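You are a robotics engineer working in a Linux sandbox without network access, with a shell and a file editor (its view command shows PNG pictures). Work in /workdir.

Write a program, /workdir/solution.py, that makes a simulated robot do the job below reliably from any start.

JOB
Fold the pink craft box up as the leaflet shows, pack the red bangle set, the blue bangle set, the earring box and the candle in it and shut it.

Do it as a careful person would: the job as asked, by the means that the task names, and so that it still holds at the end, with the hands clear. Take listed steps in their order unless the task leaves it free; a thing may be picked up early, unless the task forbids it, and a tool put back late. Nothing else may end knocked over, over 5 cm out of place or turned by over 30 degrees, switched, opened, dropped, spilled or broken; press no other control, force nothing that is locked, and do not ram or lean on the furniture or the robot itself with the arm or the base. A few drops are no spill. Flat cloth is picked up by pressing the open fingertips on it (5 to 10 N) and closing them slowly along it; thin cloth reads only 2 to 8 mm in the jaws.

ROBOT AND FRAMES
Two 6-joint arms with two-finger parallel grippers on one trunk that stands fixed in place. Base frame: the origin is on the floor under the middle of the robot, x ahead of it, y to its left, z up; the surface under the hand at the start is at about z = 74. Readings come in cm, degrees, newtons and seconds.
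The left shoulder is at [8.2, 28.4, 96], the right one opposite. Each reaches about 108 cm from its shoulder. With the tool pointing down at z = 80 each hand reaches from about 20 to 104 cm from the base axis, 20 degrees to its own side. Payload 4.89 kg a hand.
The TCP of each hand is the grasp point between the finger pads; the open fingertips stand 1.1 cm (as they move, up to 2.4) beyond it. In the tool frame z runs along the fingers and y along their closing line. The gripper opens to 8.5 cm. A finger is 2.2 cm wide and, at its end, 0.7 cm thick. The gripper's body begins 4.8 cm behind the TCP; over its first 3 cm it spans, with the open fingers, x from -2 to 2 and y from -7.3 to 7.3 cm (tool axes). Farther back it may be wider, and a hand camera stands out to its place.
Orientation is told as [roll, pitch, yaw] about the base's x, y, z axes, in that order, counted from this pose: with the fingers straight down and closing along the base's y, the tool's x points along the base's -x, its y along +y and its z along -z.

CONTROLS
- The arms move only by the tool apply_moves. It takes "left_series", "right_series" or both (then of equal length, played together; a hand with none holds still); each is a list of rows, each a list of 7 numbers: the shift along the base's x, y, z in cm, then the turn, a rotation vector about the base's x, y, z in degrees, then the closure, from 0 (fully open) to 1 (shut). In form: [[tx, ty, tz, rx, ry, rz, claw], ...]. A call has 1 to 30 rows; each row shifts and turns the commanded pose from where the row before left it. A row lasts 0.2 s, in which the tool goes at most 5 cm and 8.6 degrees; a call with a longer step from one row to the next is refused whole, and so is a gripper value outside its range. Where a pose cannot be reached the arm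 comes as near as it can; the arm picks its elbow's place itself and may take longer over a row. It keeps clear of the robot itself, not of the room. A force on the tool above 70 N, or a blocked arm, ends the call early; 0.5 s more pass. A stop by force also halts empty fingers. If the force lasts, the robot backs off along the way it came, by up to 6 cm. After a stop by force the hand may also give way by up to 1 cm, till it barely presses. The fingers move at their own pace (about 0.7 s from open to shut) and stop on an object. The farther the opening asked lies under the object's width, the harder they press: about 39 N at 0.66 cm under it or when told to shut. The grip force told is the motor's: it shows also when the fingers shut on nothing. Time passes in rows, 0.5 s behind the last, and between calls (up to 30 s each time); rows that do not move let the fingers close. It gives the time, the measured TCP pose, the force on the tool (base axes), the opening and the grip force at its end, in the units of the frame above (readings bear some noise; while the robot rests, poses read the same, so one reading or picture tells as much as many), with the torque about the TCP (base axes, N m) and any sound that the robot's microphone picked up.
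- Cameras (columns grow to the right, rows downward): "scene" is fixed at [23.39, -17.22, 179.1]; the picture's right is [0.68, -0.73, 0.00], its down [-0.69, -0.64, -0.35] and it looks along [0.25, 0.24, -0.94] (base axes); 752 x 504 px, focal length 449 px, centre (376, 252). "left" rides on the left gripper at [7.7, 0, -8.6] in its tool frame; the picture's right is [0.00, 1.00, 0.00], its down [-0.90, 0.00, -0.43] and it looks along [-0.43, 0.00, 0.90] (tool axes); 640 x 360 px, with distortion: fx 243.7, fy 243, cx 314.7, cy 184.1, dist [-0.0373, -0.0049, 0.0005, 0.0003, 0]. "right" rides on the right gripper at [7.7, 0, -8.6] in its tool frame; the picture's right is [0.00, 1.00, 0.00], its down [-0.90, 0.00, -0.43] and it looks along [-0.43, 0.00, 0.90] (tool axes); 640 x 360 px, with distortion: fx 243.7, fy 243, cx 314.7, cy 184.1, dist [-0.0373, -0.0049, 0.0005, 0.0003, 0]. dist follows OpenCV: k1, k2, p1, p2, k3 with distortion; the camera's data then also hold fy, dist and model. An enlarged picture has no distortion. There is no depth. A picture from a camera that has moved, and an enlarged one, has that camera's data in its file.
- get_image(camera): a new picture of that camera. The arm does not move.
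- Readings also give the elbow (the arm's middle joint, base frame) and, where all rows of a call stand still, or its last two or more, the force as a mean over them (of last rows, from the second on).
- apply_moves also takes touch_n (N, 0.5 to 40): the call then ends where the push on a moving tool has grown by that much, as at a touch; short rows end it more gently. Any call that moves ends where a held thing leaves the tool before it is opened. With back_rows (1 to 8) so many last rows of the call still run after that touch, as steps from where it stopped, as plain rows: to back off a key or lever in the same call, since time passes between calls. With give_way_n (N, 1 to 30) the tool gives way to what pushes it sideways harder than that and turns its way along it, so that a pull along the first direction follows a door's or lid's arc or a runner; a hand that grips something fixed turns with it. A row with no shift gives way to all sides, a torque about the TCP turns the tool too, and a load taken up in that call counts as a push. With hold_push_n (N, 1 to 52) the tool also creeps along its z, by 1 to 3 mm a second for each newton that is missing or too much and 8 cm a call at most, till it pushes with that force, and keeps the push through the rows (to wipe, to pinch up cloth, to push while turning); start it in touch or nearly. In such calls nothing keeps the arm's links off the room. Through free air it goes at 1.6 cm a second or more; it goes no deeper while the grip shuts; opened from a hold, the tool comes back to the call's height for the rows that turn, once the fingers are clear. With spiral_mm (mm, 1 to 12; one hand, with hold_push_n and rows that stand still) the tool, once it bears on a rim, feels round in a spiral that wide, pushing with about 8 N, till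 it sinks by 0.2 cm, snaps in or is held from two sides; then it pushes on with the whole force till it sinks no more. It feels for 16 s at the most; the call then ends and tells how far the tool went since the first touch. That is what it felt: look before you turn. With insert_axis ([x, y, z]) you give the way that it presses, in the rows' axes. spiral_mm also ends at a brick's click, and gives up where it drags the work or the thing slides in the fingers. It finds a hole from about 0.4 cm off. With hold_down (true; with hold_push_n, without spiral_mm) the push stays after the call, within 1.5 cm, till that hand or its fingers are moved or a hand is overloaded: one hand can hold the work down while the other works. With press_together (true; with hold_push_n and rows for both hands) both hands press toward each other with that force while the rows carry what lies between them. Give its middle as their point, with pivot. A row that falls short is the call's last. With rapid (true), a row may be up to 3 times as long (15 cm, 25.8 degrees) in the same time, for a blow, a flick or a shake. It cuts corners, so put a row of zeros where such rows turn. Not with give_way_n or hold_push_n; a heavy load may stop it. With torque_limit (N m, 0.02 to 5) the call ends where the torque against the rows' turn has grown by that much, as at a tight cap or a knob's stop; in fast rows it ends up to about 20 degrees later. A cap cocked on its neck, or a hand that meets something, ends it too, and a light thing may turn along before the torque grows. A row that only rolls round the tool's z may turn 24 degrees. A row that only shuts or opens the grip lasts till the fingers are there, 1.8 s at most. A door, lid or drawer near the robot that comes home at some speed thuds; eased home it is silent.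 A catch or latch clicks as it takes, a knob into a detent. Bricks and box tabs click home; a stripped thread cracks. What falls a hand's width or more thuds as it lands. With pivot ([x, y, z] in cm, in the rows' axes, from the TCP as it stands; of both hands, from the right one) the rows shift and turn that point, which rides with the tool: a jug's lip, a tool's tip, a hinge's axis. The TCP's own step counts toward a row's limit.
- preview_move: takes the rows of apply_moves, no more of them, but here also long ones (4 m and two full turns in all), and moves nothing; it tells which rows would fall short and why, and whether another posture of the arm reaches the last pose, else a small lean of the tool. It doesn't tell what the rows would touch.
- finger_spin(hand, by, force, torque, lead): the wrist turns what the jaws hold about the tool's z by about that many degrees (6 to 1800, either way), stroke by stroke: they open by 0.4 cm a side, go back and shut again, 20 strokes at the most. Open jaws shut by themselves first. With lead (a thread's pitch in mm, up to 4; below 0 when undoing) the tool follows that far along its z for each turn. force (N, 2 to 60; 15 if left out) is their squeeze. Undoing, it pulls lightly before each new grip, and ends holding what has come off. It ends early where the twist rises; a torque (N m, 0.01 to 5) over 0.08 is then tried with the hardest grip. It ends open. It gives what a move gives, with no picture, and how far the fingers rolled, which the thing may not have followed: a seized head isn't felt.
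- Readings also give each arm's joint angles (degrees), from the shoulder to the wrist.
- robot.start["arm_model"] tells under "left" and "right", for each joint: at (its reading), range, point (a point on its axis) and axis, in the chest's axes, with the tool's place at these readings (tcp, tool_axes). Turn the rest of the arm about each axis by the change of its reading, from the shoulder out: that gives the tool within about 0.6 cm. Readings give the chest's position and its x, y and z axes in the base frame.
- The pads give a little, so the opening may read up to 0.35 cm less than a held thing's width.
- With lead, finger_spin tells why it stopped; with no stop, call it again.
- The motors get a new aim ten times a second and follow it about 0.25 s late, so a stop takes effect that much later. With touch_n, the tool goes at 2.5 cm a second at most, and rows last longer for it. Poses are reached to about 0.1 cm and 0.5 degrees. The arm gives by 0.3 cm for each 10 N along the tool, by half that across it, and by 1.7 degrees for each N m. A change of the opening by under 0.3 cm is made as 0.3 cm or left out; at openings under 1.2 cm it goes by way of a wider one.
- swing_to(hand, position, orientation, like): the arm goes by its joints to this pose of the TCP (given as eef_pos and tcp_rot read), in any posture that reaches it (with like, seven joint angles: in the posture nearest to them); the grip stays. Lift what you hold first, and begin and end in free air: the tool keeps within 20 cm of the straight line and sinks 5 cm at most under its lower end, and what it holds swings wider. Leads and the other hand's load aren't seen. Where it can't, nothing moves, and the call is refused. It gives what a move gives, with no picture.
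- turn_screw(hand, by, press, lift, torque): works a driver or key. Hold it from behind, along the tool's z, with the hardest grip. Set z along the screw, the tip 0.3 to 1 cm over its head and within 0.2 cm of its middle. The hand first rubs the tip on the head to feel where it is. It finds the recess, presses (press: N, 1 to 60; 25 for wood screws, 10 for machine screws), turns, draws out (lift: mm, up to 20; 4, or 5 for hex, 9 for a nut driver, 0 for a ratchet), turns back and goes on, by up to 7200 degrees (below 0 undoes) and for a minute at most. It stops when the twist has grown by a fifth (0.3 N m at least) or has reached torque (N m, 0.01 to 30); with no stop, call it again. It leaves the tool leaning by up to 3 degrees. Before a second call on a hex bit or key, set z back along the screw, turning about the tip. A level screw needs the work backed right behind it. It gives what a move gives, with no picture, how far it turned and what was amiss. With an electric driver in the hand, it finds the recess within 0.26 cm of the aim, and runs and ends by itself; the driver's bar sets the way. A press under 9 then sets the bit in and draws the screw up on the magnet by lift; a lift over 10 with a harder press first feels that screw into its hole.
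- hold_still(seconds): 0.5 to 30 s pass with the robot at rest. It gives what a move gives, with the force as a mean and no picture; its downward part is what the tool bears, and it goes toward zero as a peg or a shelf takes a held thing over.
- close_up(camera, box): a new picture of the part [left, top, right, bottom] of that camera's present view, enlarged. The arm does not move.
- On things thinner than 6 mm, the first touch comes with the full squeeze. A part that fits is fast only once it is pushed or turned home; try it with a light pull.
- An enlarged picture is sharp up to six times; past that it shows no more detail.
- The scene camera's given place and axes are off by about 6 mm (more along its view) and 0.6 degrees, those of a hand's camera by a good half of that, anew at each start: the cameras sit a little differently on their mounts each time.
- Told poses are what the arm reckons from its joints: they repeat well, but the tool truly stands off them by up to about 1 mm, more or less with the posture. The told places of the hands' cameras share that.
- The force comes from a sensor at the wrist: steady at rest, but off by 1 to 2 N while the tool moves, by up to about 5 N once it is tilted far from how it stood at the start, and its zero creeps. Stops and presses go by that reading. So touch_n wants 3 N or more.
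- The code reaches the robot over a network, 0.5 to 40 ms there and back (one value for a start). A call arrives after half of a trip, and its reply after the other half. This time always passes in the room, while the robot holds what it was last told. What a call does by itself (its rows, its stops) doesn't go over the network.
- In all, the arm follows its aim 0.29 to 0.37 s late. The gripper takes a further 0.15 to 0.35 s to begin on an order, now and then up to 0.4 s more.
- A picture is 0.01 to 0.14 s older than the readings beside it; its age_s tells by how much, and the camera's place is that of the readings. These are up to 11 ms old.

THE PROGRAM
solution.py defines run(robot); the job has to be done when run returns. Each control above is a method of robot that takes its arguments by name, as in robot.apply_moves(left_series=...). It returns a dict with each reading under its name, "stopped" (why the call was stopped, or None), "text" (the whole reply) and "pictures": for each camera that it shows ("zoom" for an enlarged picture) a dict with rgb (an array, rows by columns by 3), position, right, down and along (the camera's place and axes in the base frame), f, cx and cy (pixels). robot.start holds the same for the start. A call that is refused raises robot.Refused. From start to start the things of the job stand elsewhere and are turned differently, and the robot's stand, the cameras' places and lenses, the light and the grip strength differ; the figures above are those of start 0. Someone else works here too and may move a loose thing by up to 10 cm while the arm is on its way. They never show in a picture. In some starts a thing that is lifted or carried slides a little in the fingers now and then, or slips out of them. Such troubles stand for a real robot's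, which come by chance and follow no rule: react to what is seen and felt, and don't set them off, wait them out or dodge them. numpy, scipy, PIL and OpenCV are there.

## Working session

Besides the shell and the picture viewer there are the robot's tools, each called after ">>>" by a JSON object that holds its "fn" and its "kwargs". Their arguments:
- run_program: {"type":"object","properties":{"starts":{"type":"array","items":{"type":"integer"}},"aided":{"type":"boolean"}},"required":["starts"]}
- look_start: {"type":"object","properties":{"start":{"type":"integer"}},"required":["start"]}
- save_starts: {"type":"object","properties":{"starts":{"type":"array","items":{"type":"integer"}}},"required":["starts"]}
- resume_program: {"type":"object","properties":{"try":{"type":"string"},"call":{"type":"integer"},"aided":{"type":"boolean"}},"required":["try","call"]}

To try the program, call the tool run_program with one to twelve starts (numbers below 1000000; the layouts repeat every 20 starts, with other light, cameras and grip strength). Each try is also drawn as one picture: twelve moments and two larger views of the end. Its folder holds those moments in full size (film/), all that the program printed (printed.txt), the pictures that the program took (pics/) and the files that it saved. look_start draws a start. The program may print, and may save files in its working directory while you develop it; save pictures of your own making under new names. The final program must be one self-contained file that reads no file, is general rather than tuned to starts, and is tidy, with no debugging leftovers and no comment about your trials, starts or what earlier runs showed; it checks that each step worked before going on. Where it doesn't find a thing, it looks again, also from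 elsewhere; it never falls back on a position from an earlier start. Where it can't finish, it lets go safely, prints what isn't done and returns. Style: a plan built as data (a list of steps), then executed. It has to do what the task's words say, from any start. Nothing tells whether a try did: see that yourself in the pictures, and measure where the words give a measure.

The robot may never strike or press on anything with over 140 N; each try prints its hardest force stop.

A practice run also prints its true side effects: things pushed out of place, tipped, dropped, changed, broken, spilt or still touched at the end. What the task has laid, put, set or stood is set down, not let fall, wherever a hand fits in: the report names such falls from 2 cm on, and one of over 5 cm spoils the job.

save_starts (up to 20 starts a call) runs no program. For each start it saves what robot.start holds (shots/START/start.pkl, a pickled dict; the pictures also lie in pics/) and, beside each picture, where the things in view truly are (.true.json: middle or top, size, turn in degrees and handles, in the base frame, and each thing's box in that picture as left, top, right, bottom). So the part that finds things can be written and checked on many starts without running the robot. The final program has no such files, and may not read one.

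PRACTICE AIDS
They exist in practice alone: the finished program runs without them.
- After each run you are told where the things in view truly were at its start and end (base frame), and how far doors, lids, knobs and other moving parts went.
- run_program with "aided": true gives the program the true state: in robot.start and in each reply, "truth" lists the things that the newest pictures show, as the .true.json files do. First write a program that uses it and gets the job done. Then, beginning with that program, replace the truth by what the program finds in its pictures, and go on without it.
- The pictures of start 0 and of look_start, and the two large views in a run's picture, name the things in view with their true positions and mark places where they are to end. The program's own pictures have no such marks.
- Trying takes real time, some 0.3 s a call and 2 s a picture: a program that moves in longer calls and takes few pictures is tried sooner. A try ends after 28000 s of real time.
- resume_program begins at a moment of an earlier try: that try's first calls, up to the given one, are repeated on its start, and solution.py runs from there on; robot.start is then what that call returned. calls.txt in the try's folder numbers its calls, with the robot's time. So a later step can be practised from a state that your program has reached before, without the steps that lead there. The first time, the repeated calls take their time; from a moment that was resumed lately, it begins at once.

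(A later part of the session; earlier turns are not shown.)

```bash
cd /workdir; ls; wc -l src/*; ls runs | tail -20; cat dev/sum.sh
```

```text
dev
geo.py
pics
rect.py
runs
shots
solution.py
src
src_v1
start0
summ.py
   64 src/a_base.py
  153 src/b_box.py
   96 src/c_arm.py
  209 src/d_see.py
   97 src/e_gift.py
  114 src/f_move.py
  230 src/g_job.py
  403 src/h_fold.py
  171 src/i_pack.py
   91 src/j_plan.py
 1628 total
033_start3
033_start8
034_start14
034_start17
034_start3
035_start17
036_start14
036_start18
036_start5
037_start5
038_start5
039_start5
040_start0
040_start1
040_start10
040_start2
040_start4
040_start6
040_start7
040_start9
#!/bin/bash
# summary of the logs of run $1
for d in runs/$1_start*; do echo "== $d $(tail -1 $d/log.txt)"; grep -h "TROUBLE\|STOP\|TEXT\|Error" $d/log.txt | grep -v "heard: click, click$" | grep -v "${2:-left the tool}" | cut -c1-170; done
```

```bash
cd /workdir; cat src/a_base.py src/b_box.py src/c_arm.py
```

```text
"""Fold the pink mailer box, pack the four gifts in it and shut it.

Lengths are in cm, angles in degrees. The box frame has its origin on the table under the
middle of the box's floor, u towards the lid, v to the left and z up.
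"""
import re
from collections import namedtuple
from itertools import product

import cv2
import numpy as np
from scipy.optimize import least_squares
from scipy.spatial.transform import Rotation

U, V, Z = np.eye(3)
HANDS = ("left", "right")
SIDE = {"left": 1, "right": -1}
OTHER = {"left": "right", "right": "left"}
TABLE_GUESS = 74.0


class Trouble(Exception):
    """A step did not work out."""


def vec(*values):
    return np.array(values, float)


def norm(v):
    return np.linalg.norm(v, axis=-1)


def unit(v):
    return v / norm(v)[..., None]


def sin(angle):
    return np.sin(np.radians(angle))


def cos(angle):
    return np.cos(np.radians(angle))


def wrap(angle):
    return (angle + 180) % 360 - 180


def turn(rotvec):
    return Rotation.from_rotvec(rotvec, degrees=True).as_matrix()


def steps(first, last, step):
    """Evenly spaced values from first to last, at most step apart."""
    return np.linspace(first, last, int(np.ceil(abs(last - first) / step - 1e-9)) + 1)


def arc(hinge, out, radius, angle, off=0.0):
    """Point on a panel that lay along `out` and is raised by `angle`; `off` its outer face."""
    along, normal = cos(angle) * out + sin(angle) * Z, sin(angle) * out - cos(angle) * Z
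    return hinge + radius * along + off * normal


# ----------------------------------------------------------------------------- the box
# The blank is a tree of flat panels. Each is given by its parent, a point on its crease,
# the way it points from there when flat, and its outline (anticlockwise) on the flat blank.

CARD = 0.3
Panel = namedtuple("Panel", "parent hinge out outline length normals offsets pink")


def make_panel(parent, hinge, out, outline, creases=(0,)):
    """`creases` numbers the sides of the outline that are folds rather than cut edges."""
    outline = np.array(outline, float)
    sides = np.roll(outline, -1, 0) - outline
    normals = unit(np.stack([sides[:, 1], -sides[:, 0], 0 * sides[:, 0]], 1))
    normals *= np.sign(((outline - outline.mean(0)) * normals[:, :2]).sum(1))[:, None]
    offsets = (normals[:, :2] * outline).sum(1)
    pink = [k in creases for k in range(len(outline))] + [True, True]
    hinge = vec(*hinge, CARD / 2)
    return Panel(parent, hinge, out, outline, ((outline - hinge[:2]) @ out[:2]).max(),
                 np.vstack([normals, Z, -Z]), np.r_[offsets, CARD, 0], np.array(pink))


def strip(u0, u1, half0, half1=None):
    half1 = half1 or half0
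    return [(u0, half0), (u0, -half0), (u1, -half1), (u1, half1)]


def make_blank():
    panels = {
        "floor": make_panel(None, (0, 0), U, strip(-7.17, 7.17, 8.15), (0, 1, 2, 3)),
        "front wall": make_panel("floor", (-7.17, 0), -U, strip(-7.17, -11.72, 8.3), (0, 2)),
        "wall top": make_panel("front wall", (-11.72, 0), -U, strip(-11.72, -12.35, 7.9), (0, 2)),
        "inner wall": make_panel("wall top", (-12.35, 0), -U, strip(-12.35, -16.7, 7.9, 7.6)),
        "back wall": make_panel("floor", (7.17, 0), U, strip(7.17, 11.66, 8.15), (0, 2)),
        "lid": make_panel("back wall", (11.66, 0), U, strip(11.66, 24.95, 7.7), (0, 1, 2, 3)),
        "flap": make_panel("lid", (24.95, 0), U, strip(24.95, 28.75, 7.3, 6.1))}
    for name, s in SIDE.items():
        def mirror(*points):
            return [(u, s * v) for u, v in points]
        side = name + " side"
        panels[side] = make_panel("floor", (0, s * 8.15), s * V, mirror(
            (-6.85, 8.15), (6.85, 8.15), (6.85, 12.7), (-6.85, 12.7)), (0, 1, 3))
        panels[name + " front ear"] = make_panel(side, (-6.85, s * 8.15), -U, mirror(
            (-6.85, 12.45), (-6.85, 8.45), (-12.65, 8.45), (-12.65, 11.45), (-10.8, 12.45)))
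        panels[name + " back ear"] = make_panel(side, (6.85, s * 8.15), U, mirror(
            (6.85, 12.45), (6.85, 8.45), (12.1, 8.45), (12.1, 11.45), (10.2, 12.45)))
        panels[name + " wing"] = make_panel("lid", (18.3, s * 7.7), s * V, mirror(
            (24.3, 7.7), (12.3, 7.7), (12.7, 8.8), (13.5, 9.7), (14.7, 10.6), (16.4, 11.45), (23, 11.45)))
    return panels


PANELS = make_blank()


def outline_points(spacing):
    """Points along all edges of both faces of each panel, with the edges' directions."""
    found = {}
    for name, panel in PANELS.items():
        rows = []
        for a, b, out in zip(panel.outline, np.roll(panel.outline, -1, 0), panel.normals):
            count = int(norm(b - a) / spacing)
            rows += [(*(a + (b - a) * (k + 0.5) / count), z, *out) for k in range(count) for z in (0, CARD)
                     if count < 5 or 0 < k < count - 1]
        rows = np.array(rows)
        on_tab = (rows[:, 0] < -16.6) & (abs(abs(rows[:, 1]) - 4.5) < 2)
        found[name] = rows[~on_tab]
    return found


def face_points(spacing):
    """Points spread over the middle plane of each panel."""
    found = {}
    for name, panel in PANELS.items():
        low, high = panel.outline.min(0) + 0.3, panel.outline.max(0) - 0.3
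        grid = vec(*product(steps(low[0], high[0], spacing), steps(low[1], high[1], spacing), [CARD / 2]))
        found[name] = grid[(grid @ panel.normals.T < panel.offsets).all(1)]
    return found


EDGE_POINTS, FACE_POINTS = outline_points(0.6), face_points(1.5)


class Box:
    """Where the box stands and how far each crease is folded."""

    def __init__(self, x, y, heading, table, angles=None):
        self.x, self.y, self.heading, self.table = x, y, heading, table
        self.angles = dict(angles or dict.fromkeys(PANELS, 0.0))

    def but(self, angles=(), shift=(0, 0, 0, 0)):
        return Box(*(vec(self.x, self.y, self.heading, self.table) + shift), {**self.angles, **dict(angles)})

    @property
    def origin(self):
        return vec(self.x, self.y, self.table)

    @property
    def axes(self):
        return turn(self.heading * Z)

    def to_base(self, points):
        return np.asarray(points, float) @ self.axes.T + self.origin

    def from_base(self, points):
        return (points - self.origin) @ self.axes

    def poses(self, ways):
        """Hand poses given in the box frame, in the base frame."""
        poses = np.array(ways, float).reshape(-1, 7)
        poses[:, :3] = self.to_base(poses[:, :3])
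        poses[:, 3:5] = poses[:, 3:5] @ self.axes[:2, :2].T
        poses[:, 5] += self.heading
        return poses

    def frames(self):
        """For each panel, the turn and shift that take it from the flat blank to its place."""
        folds = turn([np.cross(p.out, Z) * self.angles[name] for name, p in PANELS.items()])
        frames = {None: (self.axes, self.origin)}
        for fold, (name, panel) in zip(folds, PANELS.items()):
            axes, shift = frames[panel.parent]
            frames[name] = axes @ fold, shift + axes @ (panel.hinge - fold @ panel.hinge)
        del frames[None]
        return frames

    def place(self, points):
        return np.vstack([points[name][:, :3] @ axes.T + shift for name, (axes, shift) in self.frames().items()])

    def balls(self):
        """Small balls on the parts of the box that stand up."""
        points = self.place(FACE_POINTS)
        points = points[points[:, 2] > self.table + 1]
        return np.c_[points, np.full(len(points), 0.4)]

    def cast(self, eye, rays, names=PANELS):
        """For each ray, how far off it meets the card (or inf), and whether that is pink there."""
        depth, pink = np.full(len(rays), np.inf), np.zeros(len(rays), bool)
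        frames = self.frames()
        for name in names:
            (axes, shift), panel = frames[name], PANELS[name]
            normals = panel.normals @ axes.T
            slope = normals @ rays.T + 1e-12
            reach = (panel.offsets - normals @ (eye - shift))[:, None] / slope
            entry = np.where(slope < 0, reach, 0)
            near = entry.max(0)
            hit = (near < np.where(slope > 0, reach, np.inf).min(0)) & (near < depth) & (near > 0)
            depth[hit], pink[hit] = near[hit], panel.pink[entry[:, hit].argmax(0)]
        return depth, pink


def carried_by(name):
    """The panel and all that hang on it."""
    return [name] + [n for child, p in PANELS.items() if p.parent == name for n in carried_by(child)]


# ----------------------------------------------------------------------------- the arms
# A hand's pose is [x, y, z, lean x, lean y, yaw, gap]: the TCP, the way and amount that the
# gripper's body leans, its yaw (0: camera towards -x, closing along y) and its opening.

OPEN = 8.52
PAD, PAD_WIDTH = 0.7, 2.2
SHOULDER = vec(6, 42, 96)
UPPER_ARM, FOREARM, ARM_OFFSET, WRIST_LINK, WRIST_TO_TCP = 42.5, 39.2, 13.4, 10.0, 24.2
SHOULDER_BASE, BASE_RADIUS = vec(3, 45.4, 94.6), 18.9
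ROLL_LIMIT = 162


def tip_length(gap):
    """How far the fingertips stand beyond the TCP."""
    return np.sqrt(5.75 ** 2 - (gap / 2 - 0.57) ** 2) - 3.36


def tilt(lean):
    lean = np.asarray(lean, float)
    return turn(np.stack([-lean[..., 1], lean[..., 0], 0 * lean[..., 0]], -1))


def tool_axes(pose):
    return tilt(pose[..., 3:5]) @ turn(pose[..., 5:6] * Z) * vec(-1, 1, -1)


def way(at, lean=(0, 0), gap=0.0, off=(0, 0), yaw=0.0):
    """The pose that brings the point `off` from the middle of the fingertips to `at`."""
    tcp = np.asarray(at, float) + tilt(lean[:2]) @ vec(-off[0], -off[1], tip_length(gap))
    return vec(*tcp, lean[0], lean[1], yaw, gap)


def posture(hand, poses):
    """Joint places of an arm for the poses, and by how much it is within its range."""
    side, axes = SIDE[hand], tool_axes(poses)
    down = axes[:, :, 2]
    shoulder = SHOULDER * vec(1, side, 1)
    wrist = poses[:, :3] - WRIST_TO_TCP * down
    rel = wrist - shoulder
    swing = np.degrees(np.arctan2(rel[:, 1], rel[:, 0])
                       + side * np.arcsin(np.clip(ARM_OFFSET / norm(rel[:, :2]), 0, 1)))
    ahead = np.stack([cos(swing), sin(swing), 0 * swing], 1)
    inward = side * np.cross(ahead, Z)
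    link = side * unit(np.cross(inward, down))
    knee = wrist - WRIST_LINK * link
    end = knee - ARM_OFFSET * inward - shoulder
    span = norm(end)
    rise = np.arctan2(end[:, 2], (end * ahead).sum(1)) + np.arccos(np.clip(
        (UPPER_ARM ** 2 + span ** 2 - FOREARM ** 2) / (2 * UPPER_ARM * span), -1, 1))
    elbow = shoulder + UPPER_ARM * (np.cos(rise)[:, None] * ahead + np.sin(rise)[:, None] * Z)
    across = axes[:, :, 0]
    roll = np.degrees(np.arctan2((np.cross(link, across) * down).sum(1), -(link * across).sum(1)))
    roll = poses[:, 5] - swing + wrap(roll - poses[:, 5] + swing)
    from_base = norm(end + shoulder - 2 * inward - SHOULDER_BASE * vec(1, side, 1)) - BASE_RADIUS
    spare = np.min([UPPER_ARM + FOREARM - 1 - span, (ROLL_LIMIT - abs(roll)) / 3, from_base], 0)
    return dict(shoulder=shoulder + 0 * wrist, elbow=elbow, end=end + shoulder, knee=knee, wrist=wrist,
                inward=inward, link=link, axes=axes, swing=swing, roll=roll, spare=spare)


def hand_balls(poses):
    """Balls (x, y, z, radius) that cover the gripper; the first four are the finger pads."""
    half, tip = poses[:, 6] / 2, tip_length(poses[:, 6])
    balls = [(0, s * (half + out), tip - back, r)
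             for out, back, r in ((0.35, 0.8, 1.0), (0.5, 2.7, 1.2)) for s in (1, -1)]
    for s in (1, -1):
        balls += [(0, s * (half + 1.5), tip - 5.0, 1.7), (0, s * (0.6 * half + 3.0), tip - 7.2, 1.9),
                  (0, s * (0.25 * half + 4.4), tip - 9.3, 2.0), (0, s * (0.5 * half + 0.5), tip - 7.0, 2.0)]
    balls += [(0, 0, -7.5, 3.4), (0, 0, -10.5, 4.2), (0, 0, -14, 4.2), (0, 0, -17.5, 4.2),
              (8.2, 0, -9.6, 2.9), (5.5, 0, -12, 2.2), (-4.2, 0, -11.5, 2.7)]
    local = np.stack([np.stack(np.broadcast_arrays(*ball, half)[:4], 1) for ball in balls], 1)
    local[..., :3] = poses[:, None, :3] + local[..., :3] @ tool_axes(poses).transpose(0, 2, 1)
    return local


def arm_balls(hand, poses):
    """Balls that cover the gripper and the arm."""
    p = posture(hand, poses)
    inward, down = p["inward"], p["axes"][:, :, 2]
    tubes = [(p["wrist"] + 3 * down, p["wrist"] - 3 * down, 4.4, 3),
             (p["knee"] + 5 * p["link"], p["knee"] - 3 * p["link"], 4.4, 3),
             (p["end"] + 8 * inward, p["end"] - 2 * inward, 4.4, 4),
             (p["end"], p["elbow"], 4.9, 10),
             (p["elbow"] + 16 * inward, p["elbow"] + 2 * inward, 6.5, 4),
             (p["elbow"] + 13.8 * inward, p["shoulder"] + 13.8 * inward, 6.3, 9)]
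    balls = [np.c_[a + (b - a) * t, np.full(len(poses), r)] for a, b, r, n in tubes for t in np.linspace(0, 1, n)]
    return np.concatenate([hand_balls(poses), np.stack(balls, 1)], 1)


def room(balls, others):
    """For each set of balls, its least distance from the other balls."""
    a, b = balls.reshape(-1, 4).astype(np.float32), others.reshape(-1, 4).astype(np.float32)
    square = (a[:, :3] ** 2).sum(1)[:, None] + (b[:, :3] ** 2).sum(1) - 2 * a[:, :3] @ b[:, :3].T
    distance = (np.sqrt(np.maximum(square, 0)) - b[:, 3]).min(1, initial=99) - a[:, 3]
    return distance.reshape(len(balls), -1).min(1)
```

```bash
cd /workdir; cat src/d_see.py src/e_gift.py src/f_move.py
```

```text
# ----------------------------------------------------------------------------- seeing

class View:
    """A picture with its camera, and the robot's parts that may hide things in it."""

    def __init__(self, camera, picture, mount, balls):
        self.camera, self.balls = camera, balls
        self.rgb = np.asarray(picture["rgb"], np.float32)
        self.told_eye = vec(*picture["position"])
        self.told_axes = np.array([picture[k] for k in ("right", "down", "along")], float).T
        self.focal = vec(picture["f"], picture.get("fy", picture["f"]))
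        self.centre = vec(picture["cx"], picture["cy"])
        self.dist = picture.get("dist", [0] * 5)
        self.size = vec(*self.rgb.shape[1::-1])
        self.set_mount(mount)
        self.set_grey(self.commonest_colour(cv2.resize(self.rgb, (96, 64), interpolation=cv2.INTER_AREA)))

    def set_mount(self, mount):
        """`mount`: the camera's true shift and turn from its told place, in its own axes."""
        self.eye = self.told_eye + self.told_axes @ mount[:3]
        self.axes = self.told_axes @ turn(mount[3:])

    @staticmethod
    def commonest_colour(colours):
        colours = colours.reshape(-1, 3) + 1
        lit = colours[(colours.max(1) < 250) & (colours[:, 1] > 70)]
        tints = np.log(lit[:, ::2] / lit[:, 1:2]) if len(lit) > 20 else np.zeros((1, 2))
        tint = tints[np.argsort(tints[:, 0])[len(tints) // 4]]
        for width in (0.12, 0.08, 0.05, 0.04):
            tint = np.median(tints[norm(tints - tint) <= max(width, norm(tints - tint).min())], 0)
        return np.exp([tint[0], 0, tint[1]])

    def set_grey(self, grey):
        """Take out the colour cast and work out how pink each pixel is (table 0, card 1)."""
        self.colour = self.rgb / grey.astype(np.float32)
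        red, green, blue = cv2.split(self.colour)
        self.tint = red - green + np.minimum(blue - green, 0)
        self.pink = np.clip(cv2.GaussianBlur(self.tint / (red + green + 30), (0, 0), 0.7) / 0.15, 0, 1)

    def balance_on_table(self, box):
        around = box.to_base(vec(*product(steps(-12, 26, 1), (-15, -14, 14, 15), [0])))
        pixels = self.project(around)
        good = self.shows(around, pixels) & np.isinf(box.cast(self.eye, around - self.eye)[0])
        if good.sum() > 30:
            self.set_grey(self.commonest_colour(self.sample(cv2.blur(self.rgb, (5, 5)), pixels[good])))

    def bend(self, flat):
        k1, k2, p1, p2, k3 = self.dist
        x, y = flat[..., 0], flat[..., 1]
        r2 = np.minimum(x * x + y * y, 3.0)
        gain = 1 + r2 * (k1 + r2 * (k2 + r2 * k3))
        return np.stack([x * gain + 2 * p1 * x * y + p2 * (r2 + 2 * x * x),
                         y * gain + 2 * p2 * x * y + p1 * (r2 + 2 * y * y)], -1)

    def project(self, points):
        local = (points - self.eye) @ self.axes
        return self.centre + self.focal * self.bend(local[..., :2] / np.maximum(local[..., 2:], 1e-2))

    def rays(self, pixels):
        bent = flat = (pixels - self.centre) / self.focal
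        for _ in range(6):
            flat = flat + bent - self.bend(flat)
        return unit(np.c_[flat, np.ones(len(flat))] @ self.axes.T)

    def within(self, pixels, border=3):
        return ((pixels > border) & (pixels < self.size - border - 1)).all(-1)

    def shows(self, points, pixels):
        """Which points are in the picture and not behind the robot."""
        rays, balls = points - self.eye, self.balls[:, :3] - self.eye
        along = unit(rays) @ balls.T
        hidden = ((balls ** 2).sum(1) - along ** 2 < self.balls[:, 3] ** 2) & (along > 0)
        hidden &= (along < norm(rays)[:, None] + 1) & (norm(balls) > self.balls[:, 3] + 2)
        return self.within(pixels) & ~hidden.any(1)

    @staticmethod
    def sample(image, pixels):
        flat = np.clip(pixels, -9, 9999).reshape(-1, 2).astype(np.float32)
        padded = np.resize(flat, (len(flat) // 1000 + 1, 1000, 2))
        values = cv2.remap(image, padded, None, cv2.INTER_LINEAR, borderMode=cv2.BORDER_REPLICATE)
        return values.reshape(-1, *image.shape[2:])[:len(flat)].reshape(pixels.shape[:-1] + image.shape[2:])


def search(box, views, reach, swing):
    """The best place for the box within `reach` and `swing` of where it is thought to be."""
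    faces = box.from_base(box.place(FACE_POINTS))
    rim = box.from_base(box.place({n: p[:, :3] + 1.6 * p[:, 3:] for n, p in EDGE_POINTS.items()}))
    probes = []
    for view in views:
        bare = rim[np.isinf(box.cast(view.eye, box.to_base(rim) - view.eye)[0])]
        inside, outside = faces[::len(faces) // 70], bare[::max(1, len(bare) // 70)]
        weights = np.r_[np.full(len(inside), 1 / len(inside)), np.full(len(outside), -1 / max(1, len(outside)))]
        probes.append((view, cv2.GaussianBlur(view.pink, (0, 0), 2), np.vstack([inside, outside]), weights))
    for step, turn_step in ((2.0, 6.0), (0.7, 2.0), (0.3, 0.8)):
        shifts = vec(*product(steps(-reach, reach, step), steps(-reach, reach, step), [0]))
        turns = steps(-swing, swing, turn_step)
        scores = np.zeros((len(turns), len(shifts)))
        for (view, pink, points, weights), (k, angle) in product(probes, enumerate(turns)):
            pixels = view.project(box.but(shift=(0, 0, angle, 0)).to_base(points) + shifts[:, None])
            scores[k] += (view.sample(pink, pixels) * view.within(pixels)) @ weights
        k, j = np.unravel_index(scores.argmax(), scores.shape)
        box = box.but(shift=(*shifts[j, :2], turns[k], 0))
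        reach, swing = 1.4 * step, 1.5 * turn_step
    return box


def match_edges(box, view, span):
    """Pair the box's pink outlines with those in the picture, within `span` pixels.

    Returns the points' numbers, the outlines' normals in the picture, the pixels found,
    and how many points should have been found.
    """
    points = box.place(EDGE_POINTS)
    pixels = view.project(points)
    index = np.flatnonzero(view.shows(points, pixels))
    pixels = pixels[index]
    ahead = view.project(box.place({n: p[:, :3] + 0.05 * np.cross(Z, p[:, 3:]) for n, p in EDGE_POINTS.items()})[index])
    normals = unit((ahead - pixels + 1e-9)[:, ::-1] * (1, -1))
    probes = pixels[:, None] + vec(-2.5, -0.4, 0.4, 2.5)[:, None] * normals[:, None]
    pink = box.cast(view.eye, view.rays(probes.reshape(-1, 2)))[1].reshape(-1, 4)
    keep = (pink[:, 0] == pink[:, 1]) & (pink[:, 1] != pink[:, 2]) & (pink[:, 2] == pink[:, 3])
    index, pixels, normals = index[keep], pixels[keep], normals[keep] * np.where(pink[keep, :1], 1, -1)
    if not len(index):
        return index, normals, pixels, 0
    offsets = np.arange(-span, span + 0.1, 0.5)
    profile = view.sample(view.pink, pixels[:, None] + offsets[:, None] * normals[:, None])
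    falls = (profile[:, :-1] >= 0.6) & (profile[:, 1:] < 0.6)
    shift = offsets[np.where(falls, abs(offsets[:-1]), 99).argmin(1)]
    window = np.arange(-2.5, 2.6, 0.5)
    for _ in range(2):
        tint = view.sample(view.tint, pixels[:, None] + (shift[:, None] + window)[..., None] * normals[:, None])
        high, low = tint[:, :2].mean(1), tint[:, -2:].mean(1)
        level = (tint - low[:, None]) / np.maximum(high - low, 1)[:, None]
        shift = shift + np.clip(0.5 * level.sum(1) - 2.75, -1.5, 1.5)
    found = falls.any(1) & (high - low > np.maximum(5, 0.35 * high))
    return index[found], normals[found], (pixels + shift[:, None] * normals)[found], len(index)


def fit_box(box, views, loose=(), mounts=None, spans=(12, 6, 3, 3)):
    """Fit the box's place and the creases `loose` to the outlines in the views.

    With `mounts`, the cameras' mounts are fitted too, and the table's height a little. Returns the box
    and, for each view, the share and number of its outline points that agree.
    """
    cameras = list(mounts or ())
    slack = np.r_[0.7, 0.7, 2.0, 0.02 if mounts else 1e-4, [8.0] * len(loose), [0.4] * 6 * len(cameras)]
    state = np.zeros(len(slack))

    def apply(values):
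        for view in views if mounts else ():
            view.set_mount(values[4 + len(loose):].reshape(-1, 6)[cameras.index(view.camera)])
        return box.but({n: box.angles[n] + d for n, d in zip(loose, values[4:])}, values[:4])

    def errors(values):
        points = apply(values).place(EDGE_POINTS)
        return [((view.project(points[index]) - found) * normals).sum(1)
                for view, (index, normals, found, _) in zip(views, matches)]

    for span in spans:
        matches = [match_edges(apply(state), view, span) for view in views]
        start, error = state, np.concatenate(errors(state))
        slopes = np.stack([(np.concatenate(errors(state + 0.01 * e)) - error) / 0.01 for e in np.eye(len(state))], 1)
        for scale in np.geomspace(span, span / 5, 6):
            weights = 0.3 / (1 + ((error + slopes @ (state - start)) / scale) ** 2) ** 2
            system = slopes.T @ (weights[:, None] * slopes) + np.diag(slack ** -2.0)
            state = start - np.linalg.solve(system, slopes.T @ (weights * error) + start / slack ** 2)
    agree = np.array([(abs(e) < 1.3).sum() for e in errors(state)])
    for camera, mount in zip(cameras, state[4 + len(loose):].reshape(-1, 6)):
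        mounts[camera] = mount
    return apply(state), agree / np.maximum([m[3] for m in matches], 1), agree


def foldings(name):
    """The ways in which a crease may stand, with the creases next to it that move along."""
    if name == "front wall":
        curls = ((0, 0), (8, 27), (20, 50), (30, 72), (50, 90), (90, 90))
        return [{name: a, "wall top": top, "inner wall": inner}
                for a, (top, inner) in product((0, 15, 30, 42, 55, 72, 90), curls) if a > 50 or top < 40]
    if name == "lid":
        return [{"back wall": back, name: a} for back, a in product(steps(30, 90, 12), steps(0, 90, 10))]
    return [{name: a} for a in steps(0, 90 if name == "back wall" else 120, 10)]


def scan_crease(box, views, name):
    """The folding of a crease that explains the pictures best."""
    ways = foldings(name)
    moving = carried_by(next(iter(ways[0])))
    trials = [box.but(folding) for folding in ways]
    swept = np.vstack([t.place({n: p[:len(p) * (n in moving)] for n, p in EDGE_POINTS.items()}) for t in trials])
    scores = np.zeros(len(trials))
    for view in views:
        seen = view.project(swept)
        seen = seen[view.shows(swept, seen)]
        if len(seen) < 20:
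            continue
        mask = np.zeros(view.pink.shape, np.uint8)
        cv2.fillConvexPoly(mask, cv2.convexHull(seen.astype(np.int32)), 1)
        pixels = np.argwhere(mask)[:, ::-1]
        pixels = pixels[np.random.default_rng(0).permutation(len(pixels))[:5000]].astype(float)
        rays = view.rays(pixels)
        clear = view.shows(view.eye + rays * norm(swept.mean(0) - view.eye), pixels)
        rays, evidence = rays[clear], view.sample(view.pink, pixels[clear]) - 0.6
        depth, pink = box.cast(view.eye, rays, [n for n in PANELS if n not in moving])
        for k, trial in enumerate(trials):
            near, its_pink = trial.cast(view.eye, rays, moving)
            scores[k] += evidence @ np.where(near < depth, its_pink, pink)
    return ways[scores.argmax()] if scores.any() else {}


# ----------------------------------------------------------------------------- the gifts
# A gift's outline is a rounded rectangle. It is coloured all over, except for what shows
# inside a `wall` at the top and down to the share `hollow` of its height. `spot` is its
# place in the box.

Kind = namedtuple("Kind", "length width height corner wall hollow hue spread spot")
KINDS = {"red bangle set": Kind(5.6, 5.6, 1.8, 2.8, 0.35, 1, 360, 13, (-2.3, 3.2)),
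         "blue bangle set": Kind(5.6, 5.6, 1.8, 2.8, 0.35, 1, 228, 20, (2.62, -3.2)),
         "earring box": Kind(5.2, 4.0, 1.9, 0.1, 9, 0, 183, 18, (3.3, 3.5)),
         "candle": Kind(4.8, 4.8, 1.8, 2.4, 0.4, 0, 35, 14, (-2.7, -3.6))}
LEVELS = np.linspace(1, 0, 5)
WINDOW = vec(*[(x, y, 0) for x, y in product(steps(-4.2, 4.2, 0.2), repeat=2) if np.hypot(x, y) < 4.2])


def colour_map(view, kind, in_box):
    """How much each pixel has the gift's colour, from 0 to 1. Shaded card is nearly red."""
    hue, saturation, value = cv2.split(cv2.cvtColor(cv2.GaussianBlur(view.colour, (0, 0), 0.7), cv2.COLOR_RGB2HSV))
    least = 0.2 if abs(wrap(kind.hue)) > 20 else 0.4 if in_box else 0.26
    return (np.clip((saturation * value / (value + 6) - least) / 0.12, 0, 1)
            * np.clip((kind.spread - abs(wrap(hue - kind.hue))) / 5, 0, 1))


class Gift:
    """A gift's place: its middle, the way its length points and the height of its foot."""

    def __init__(self, kind, x, y, yaw, foot):
        self.kind, self.at, self.yaw, self.foot = kind, vec(x, y), yaw, foot
        self.round = kind.length == kind.width

    def distance(self, points):
        """How far points (x, y) are outside the outline."""
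        kind, axes = self.kind, vec((cos(self.yaw), -sin(self.yaw)), (sin(self.yaw), cos(self.yaw)))
        over = abs((points - self.at) @ axes) - vec(kind.length, kind.width) / 2 + kind.corner
        return (np.hypot(*np.maximum(over, 0).T).T + np.minimum(np.maximum(over[..., 0], over[..., 1]), 0)
                - kind.corner)

    def balls(self):
        """Balls that fill the gift."""
        grid = vec(*product(steps(-2.4, 2.4, 0.6), repeat=2)) + self.at
        grid = grid[self.distance(grid) < -0.7]
        return np.c_[grid, np.full(len(grid), self.foot + 1), np.full(len(grid), 0.9)]

    def cover(self, crossings, blur):
        """How much of its colour shows along rays, given where these cross its levels."""
        distance = self.distance(crossings)
        through = distance[1 - LEVELS <= self.kind.hollow].max(0) + self.kind.wall
        return np.clip(0.5 + np.minimum(-distance.min(0), through) / blur, 0, 1)

    def window(self, view, colour, box, every):
        """The unhidden rays around the gift: where they cross its levels, and their colour."""
        points = WINDOW[::every] + vec(*self.at, self.foot + self.kind.height / 2)
        points = points[view.shows(points, view.project(points))]
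        points = points[box.cast(view.eye, points - view.eye)[0] > 1]
        share = (self.foot + self.kind.height * LEVELS[:, None] - view.eye[2]) / (points[:, 2] - view.eye[2])
        return (view.eye + share[..., None] * (points - view.eye))[..., :2], view.sample(colour, view.project(points))


def fit_gift(gift, views, colours, box):
    """Fit a gift to the views. Returns it and how well its colour agrees, from 0 to 1."""
    def placed(values):
        return Gift(gift.kind, values[0], values[1], 20 * values[2], gift.foot)

    for blur, every in ((0.8, 4), (0.25, 1 + len(views) // 4)):
        windows = [gift.window(view, colour, box, every) for view, colour in zip(views, colours)]
        crossings, seen = np.hstack([w[0] for w in windows]), np.hstack([w[1] for w in windows])
        if len(seen) * every < 0.5 * len(WINDOW):
            return gift, 0.0
        yaws = [gift.yaw] if gift.round or blur < 0.5 else steps(0, 165, 15)
        start = min((vec(*gift.at, yaw / 20) for yaw in yaws),
                    key=lambda values: abs(placed(values).cover(crossings, blur) - seen).sum())
        gift = placed(start + least_squares(lambda d: np.r_[placed(start + d).cover(crossings, blur) - seen, 0.1 * d],
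                                            np.zeros(3), method="lm", xtol=1e-3, ftol=1e-3, max_nfev=30).x)
        cover = gift.cover(crossings, blur)
        agreement = np.minimum(cover, seen).sum() / max(np.maximum(cover, seen).sum(), 150 / every)
        if agreement < 0.25:
            break
    return gift, agreement


def find_gift(kind, views, box, near, reach, height=0.0):
    """The best match for a gift within `reach` of a point, at a height over the table, and how well it agrees."""
    colours, guesses = [colour_map(view, kind, height > 0) for view in views], []
    foot = box.table + height
    for view, colour in zip(views, colours):
        grow = int(np.clip(0.5 * view.focal[0] / (view.eye[2] - foot), 2, 10)) * 2 + 1
        stats = cv2.connectedComponentsWithStats(cv2.dilate((colour > 0.5).astype(np.uint8), np.ones((grow, grow))))[2]
        rays = view.rays(stats[1:, :2] + stats[1:, 2:4] / 2)
        lengths = (foot + 1 - view.eye[2]) / np.minimum(rays[:, 2], -0.05)
        spots = (view.eye + lengths[:, None] * rays)[:, :2]
        sizes = (stats[1:, 2:4].max(1) - grow) * lengths / view.focal[0]
        for spot in spots[(sizes > 3.2) & (sizes < 16) & (norm(spots - near) < reach)]:
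            if all(norm(spot - other) > 1.5 for other in guesses):
                guesses.append(spot)
    found = [fit_gift(Gift(kind, *spot, 0, foot), views, colours, box) for spot in guesses]
    return max(found + [(None, 0.01)], key=lambda match: match[1])


# ----------------------------------------------------------------------------- moving

FAST = 4.5


class Rig:
    """The robot's two hands, moved by poses in the base frame."""

    def __init__(self, robot):
        self.robot, self.reading, self.heard, self.carrier = robot, dict(robot.start), "", None
        self.pose = {hand: vec(0, 0, 0, 0, 0, 0, self.reading[hand + "_gripper_width"]) for hand in HANDS}
        self.mounts = {camera: np.zeros(6) for camera in (*HANDS, "scene")}
        for hand in HANDS:
            self.sync(hand)

    def measured(self, hand):
        axes = Rotation.from_euler("xyz", self.reading[hand + "_tcp_rot"], degrees=True).as_matrix()
        lean = np.degrees(axes[:2, 2] / np.sinc(np.arccos(min(axes[2, 2], 1)) / np.pi))
        spin = tilt(lean).T @ axes
        pose = vec(*self.reading[hand + "_eef_pos"], *lean, np.degrees(np.arctan2(spin[1, 0], spin[0, 0])),
                   self.reading[hand + "_gripper_width"])
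        pose[5] = self.pose[hand][5] + wrap(pose[5] - self.pose[hand][5])
        return pose

    def sync(self, hand):
        """Go on from where the hand truly is."""
        self.pose[hand] = np.r_[self.measured(hand)[:6], self.pose[hand][6]]

    def balls(self, hand):
        return arm_balls(hand, self.measured(hand)[None])[0]

    def view(self, camera, picture=None):
        picture = picture or self.robot.get_image(camera=camera)["pictures"][camera]
        return View(camera, picture, self.mounts[camera], np.vstack([self.balls(hand) for hand in HANDS]))

    def track(self, paths, speed, still=0):
        """The poses, row by row, that take the hands through their paths side by side."""
        chains = {hand: np.vstack([self.pose[hand], path]) for hand, path in paths.items()}
        legs = np.array([np.diff(chain, axis=0) for chain in chains.values()])
        turning = np.hypot(1.05 * norm(legs[..., 3:5]), legs[..., 5])
        counts = np.ceil(np.maximum(norm(legs[..., :3]) / speed, turning / 7.5).max(0) + 1e-9).astype(int)
        times = np.concatenate([[0]] + [k + np.arange(1, n + 1) / n for k, n in enumerate(counts)]
                               + [[len(counts)] * still])
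        return {hand: np.stack([np.interp(times, np.arange(len(chain)), c) for c in chain.T], 1)
                for hand, chain in chains.items()}

    @staticmethod
    def rows(track):
        axes = tool_axes(track)
        turns = Rotation.from_matrix(axes[1:] @ axes[:-1].transpose(0, 2, 1)).as_rotvec(degrees=True)
        return np.c_[np.diff(track[:, :3], axis=0), turns, np.clip(1 - track[1:, 6] / OPEN, 0, 1)].round(5).tolist()

    def play(self, paths, speed=FAST, still=0, **options):
        """Move the hands, `speed` cm a row at most. Returns whether a touch ended the move."""
        tracks = self.track(paths, speed, still)
        for first in range(0, len(next(iter(tracks.values()))) - 1, 30):
            parts = {hand: track[first:first + 31] for hand, track in tracks.items()}
            reply = self.robot.apply_moves(**{h + "_series": self.rows(part) for h, part in parts.items()}, **options)
            self.reading = {**self.reading, **reply}
            self.heard += "".join(line for line in reply["text"].splitlines() if "heard" in line)
            stop = reply["stopped"] or ""
            row = int((re.findall(r"row (\d+)", stop) or [30])[0])
            for hand, part in parts.items():
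                self.pose[hand] = part[:row + 1][-1].copy()
                if stop:
                    self.sync(hand)
            if "as was asked" in stop:
                return True
            if "left the tool" in stop and not self.carrier:
                rest = {hand: track[min(first + row, len(track) - 1):] for hand, track in tracks.items()}
                return self.play(rest, speed, **options)
            if stop:
                raise Trouble(stop.split(";")[0])
        return False


class Hand:
    """One hand at work: it keeps its chosen path's yaw and is moved by ways in the box frame."""

    def __init__(self, job, name, path, choice):
        self.job, self.rig, self.name, self.choice = job, job.rig, name, choice
        self.yaw, self.path = path[0, 5], path - path[0, 5] * np.eye(7)[5]

    def poses(self, ways):
        poses = self.job.box.poses(ways)
        now = self.rig.pose[self.name][5]
        poses[:, 5] = now + wrap(poses[:, 5] + self.yaw - now)
        return poses

    def go(self, ways, speed=2.0, still=0, **options):
        return self.rig.play({self.name: self.poses(ways)}, speed, still, **options)

    def shift(self, by, speed=2.0, still=0, **options):
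        goal = self.rig.pose[self.name] + np.r_[self.job.box.axes @ by, 0, 0, 0, 0]
        return self.rig.play({self.name: [goal]}, speed, still, **options)

    def grip(self, gap):
        """Set the opening; returns the opening that came about."""
        self.rig.play({self.name: [np.r_[self.rig.pose[self.name][:6], gap]]}, still=2)
        return self.rig.measured(self.name)[6]

    def rise(self, by):
        self.shift(by * Z, 2.5)
        self.rig.sync(self.name)

    def force(self):
        return vec(*self.rig.reading[self.name + "_force"]) @ self.job.box.axes

    def tip(self, off=0 * U):
        """Where the point `off` from the middle of the fingertips truly is."""
        pose, box = self.rig.measured(self.name), self.job.box
        return box.from_base(pose[:3] + tilt(pose[3:5]) @ (box.axes @ off - tip_length(pose[6]) * Z))
```

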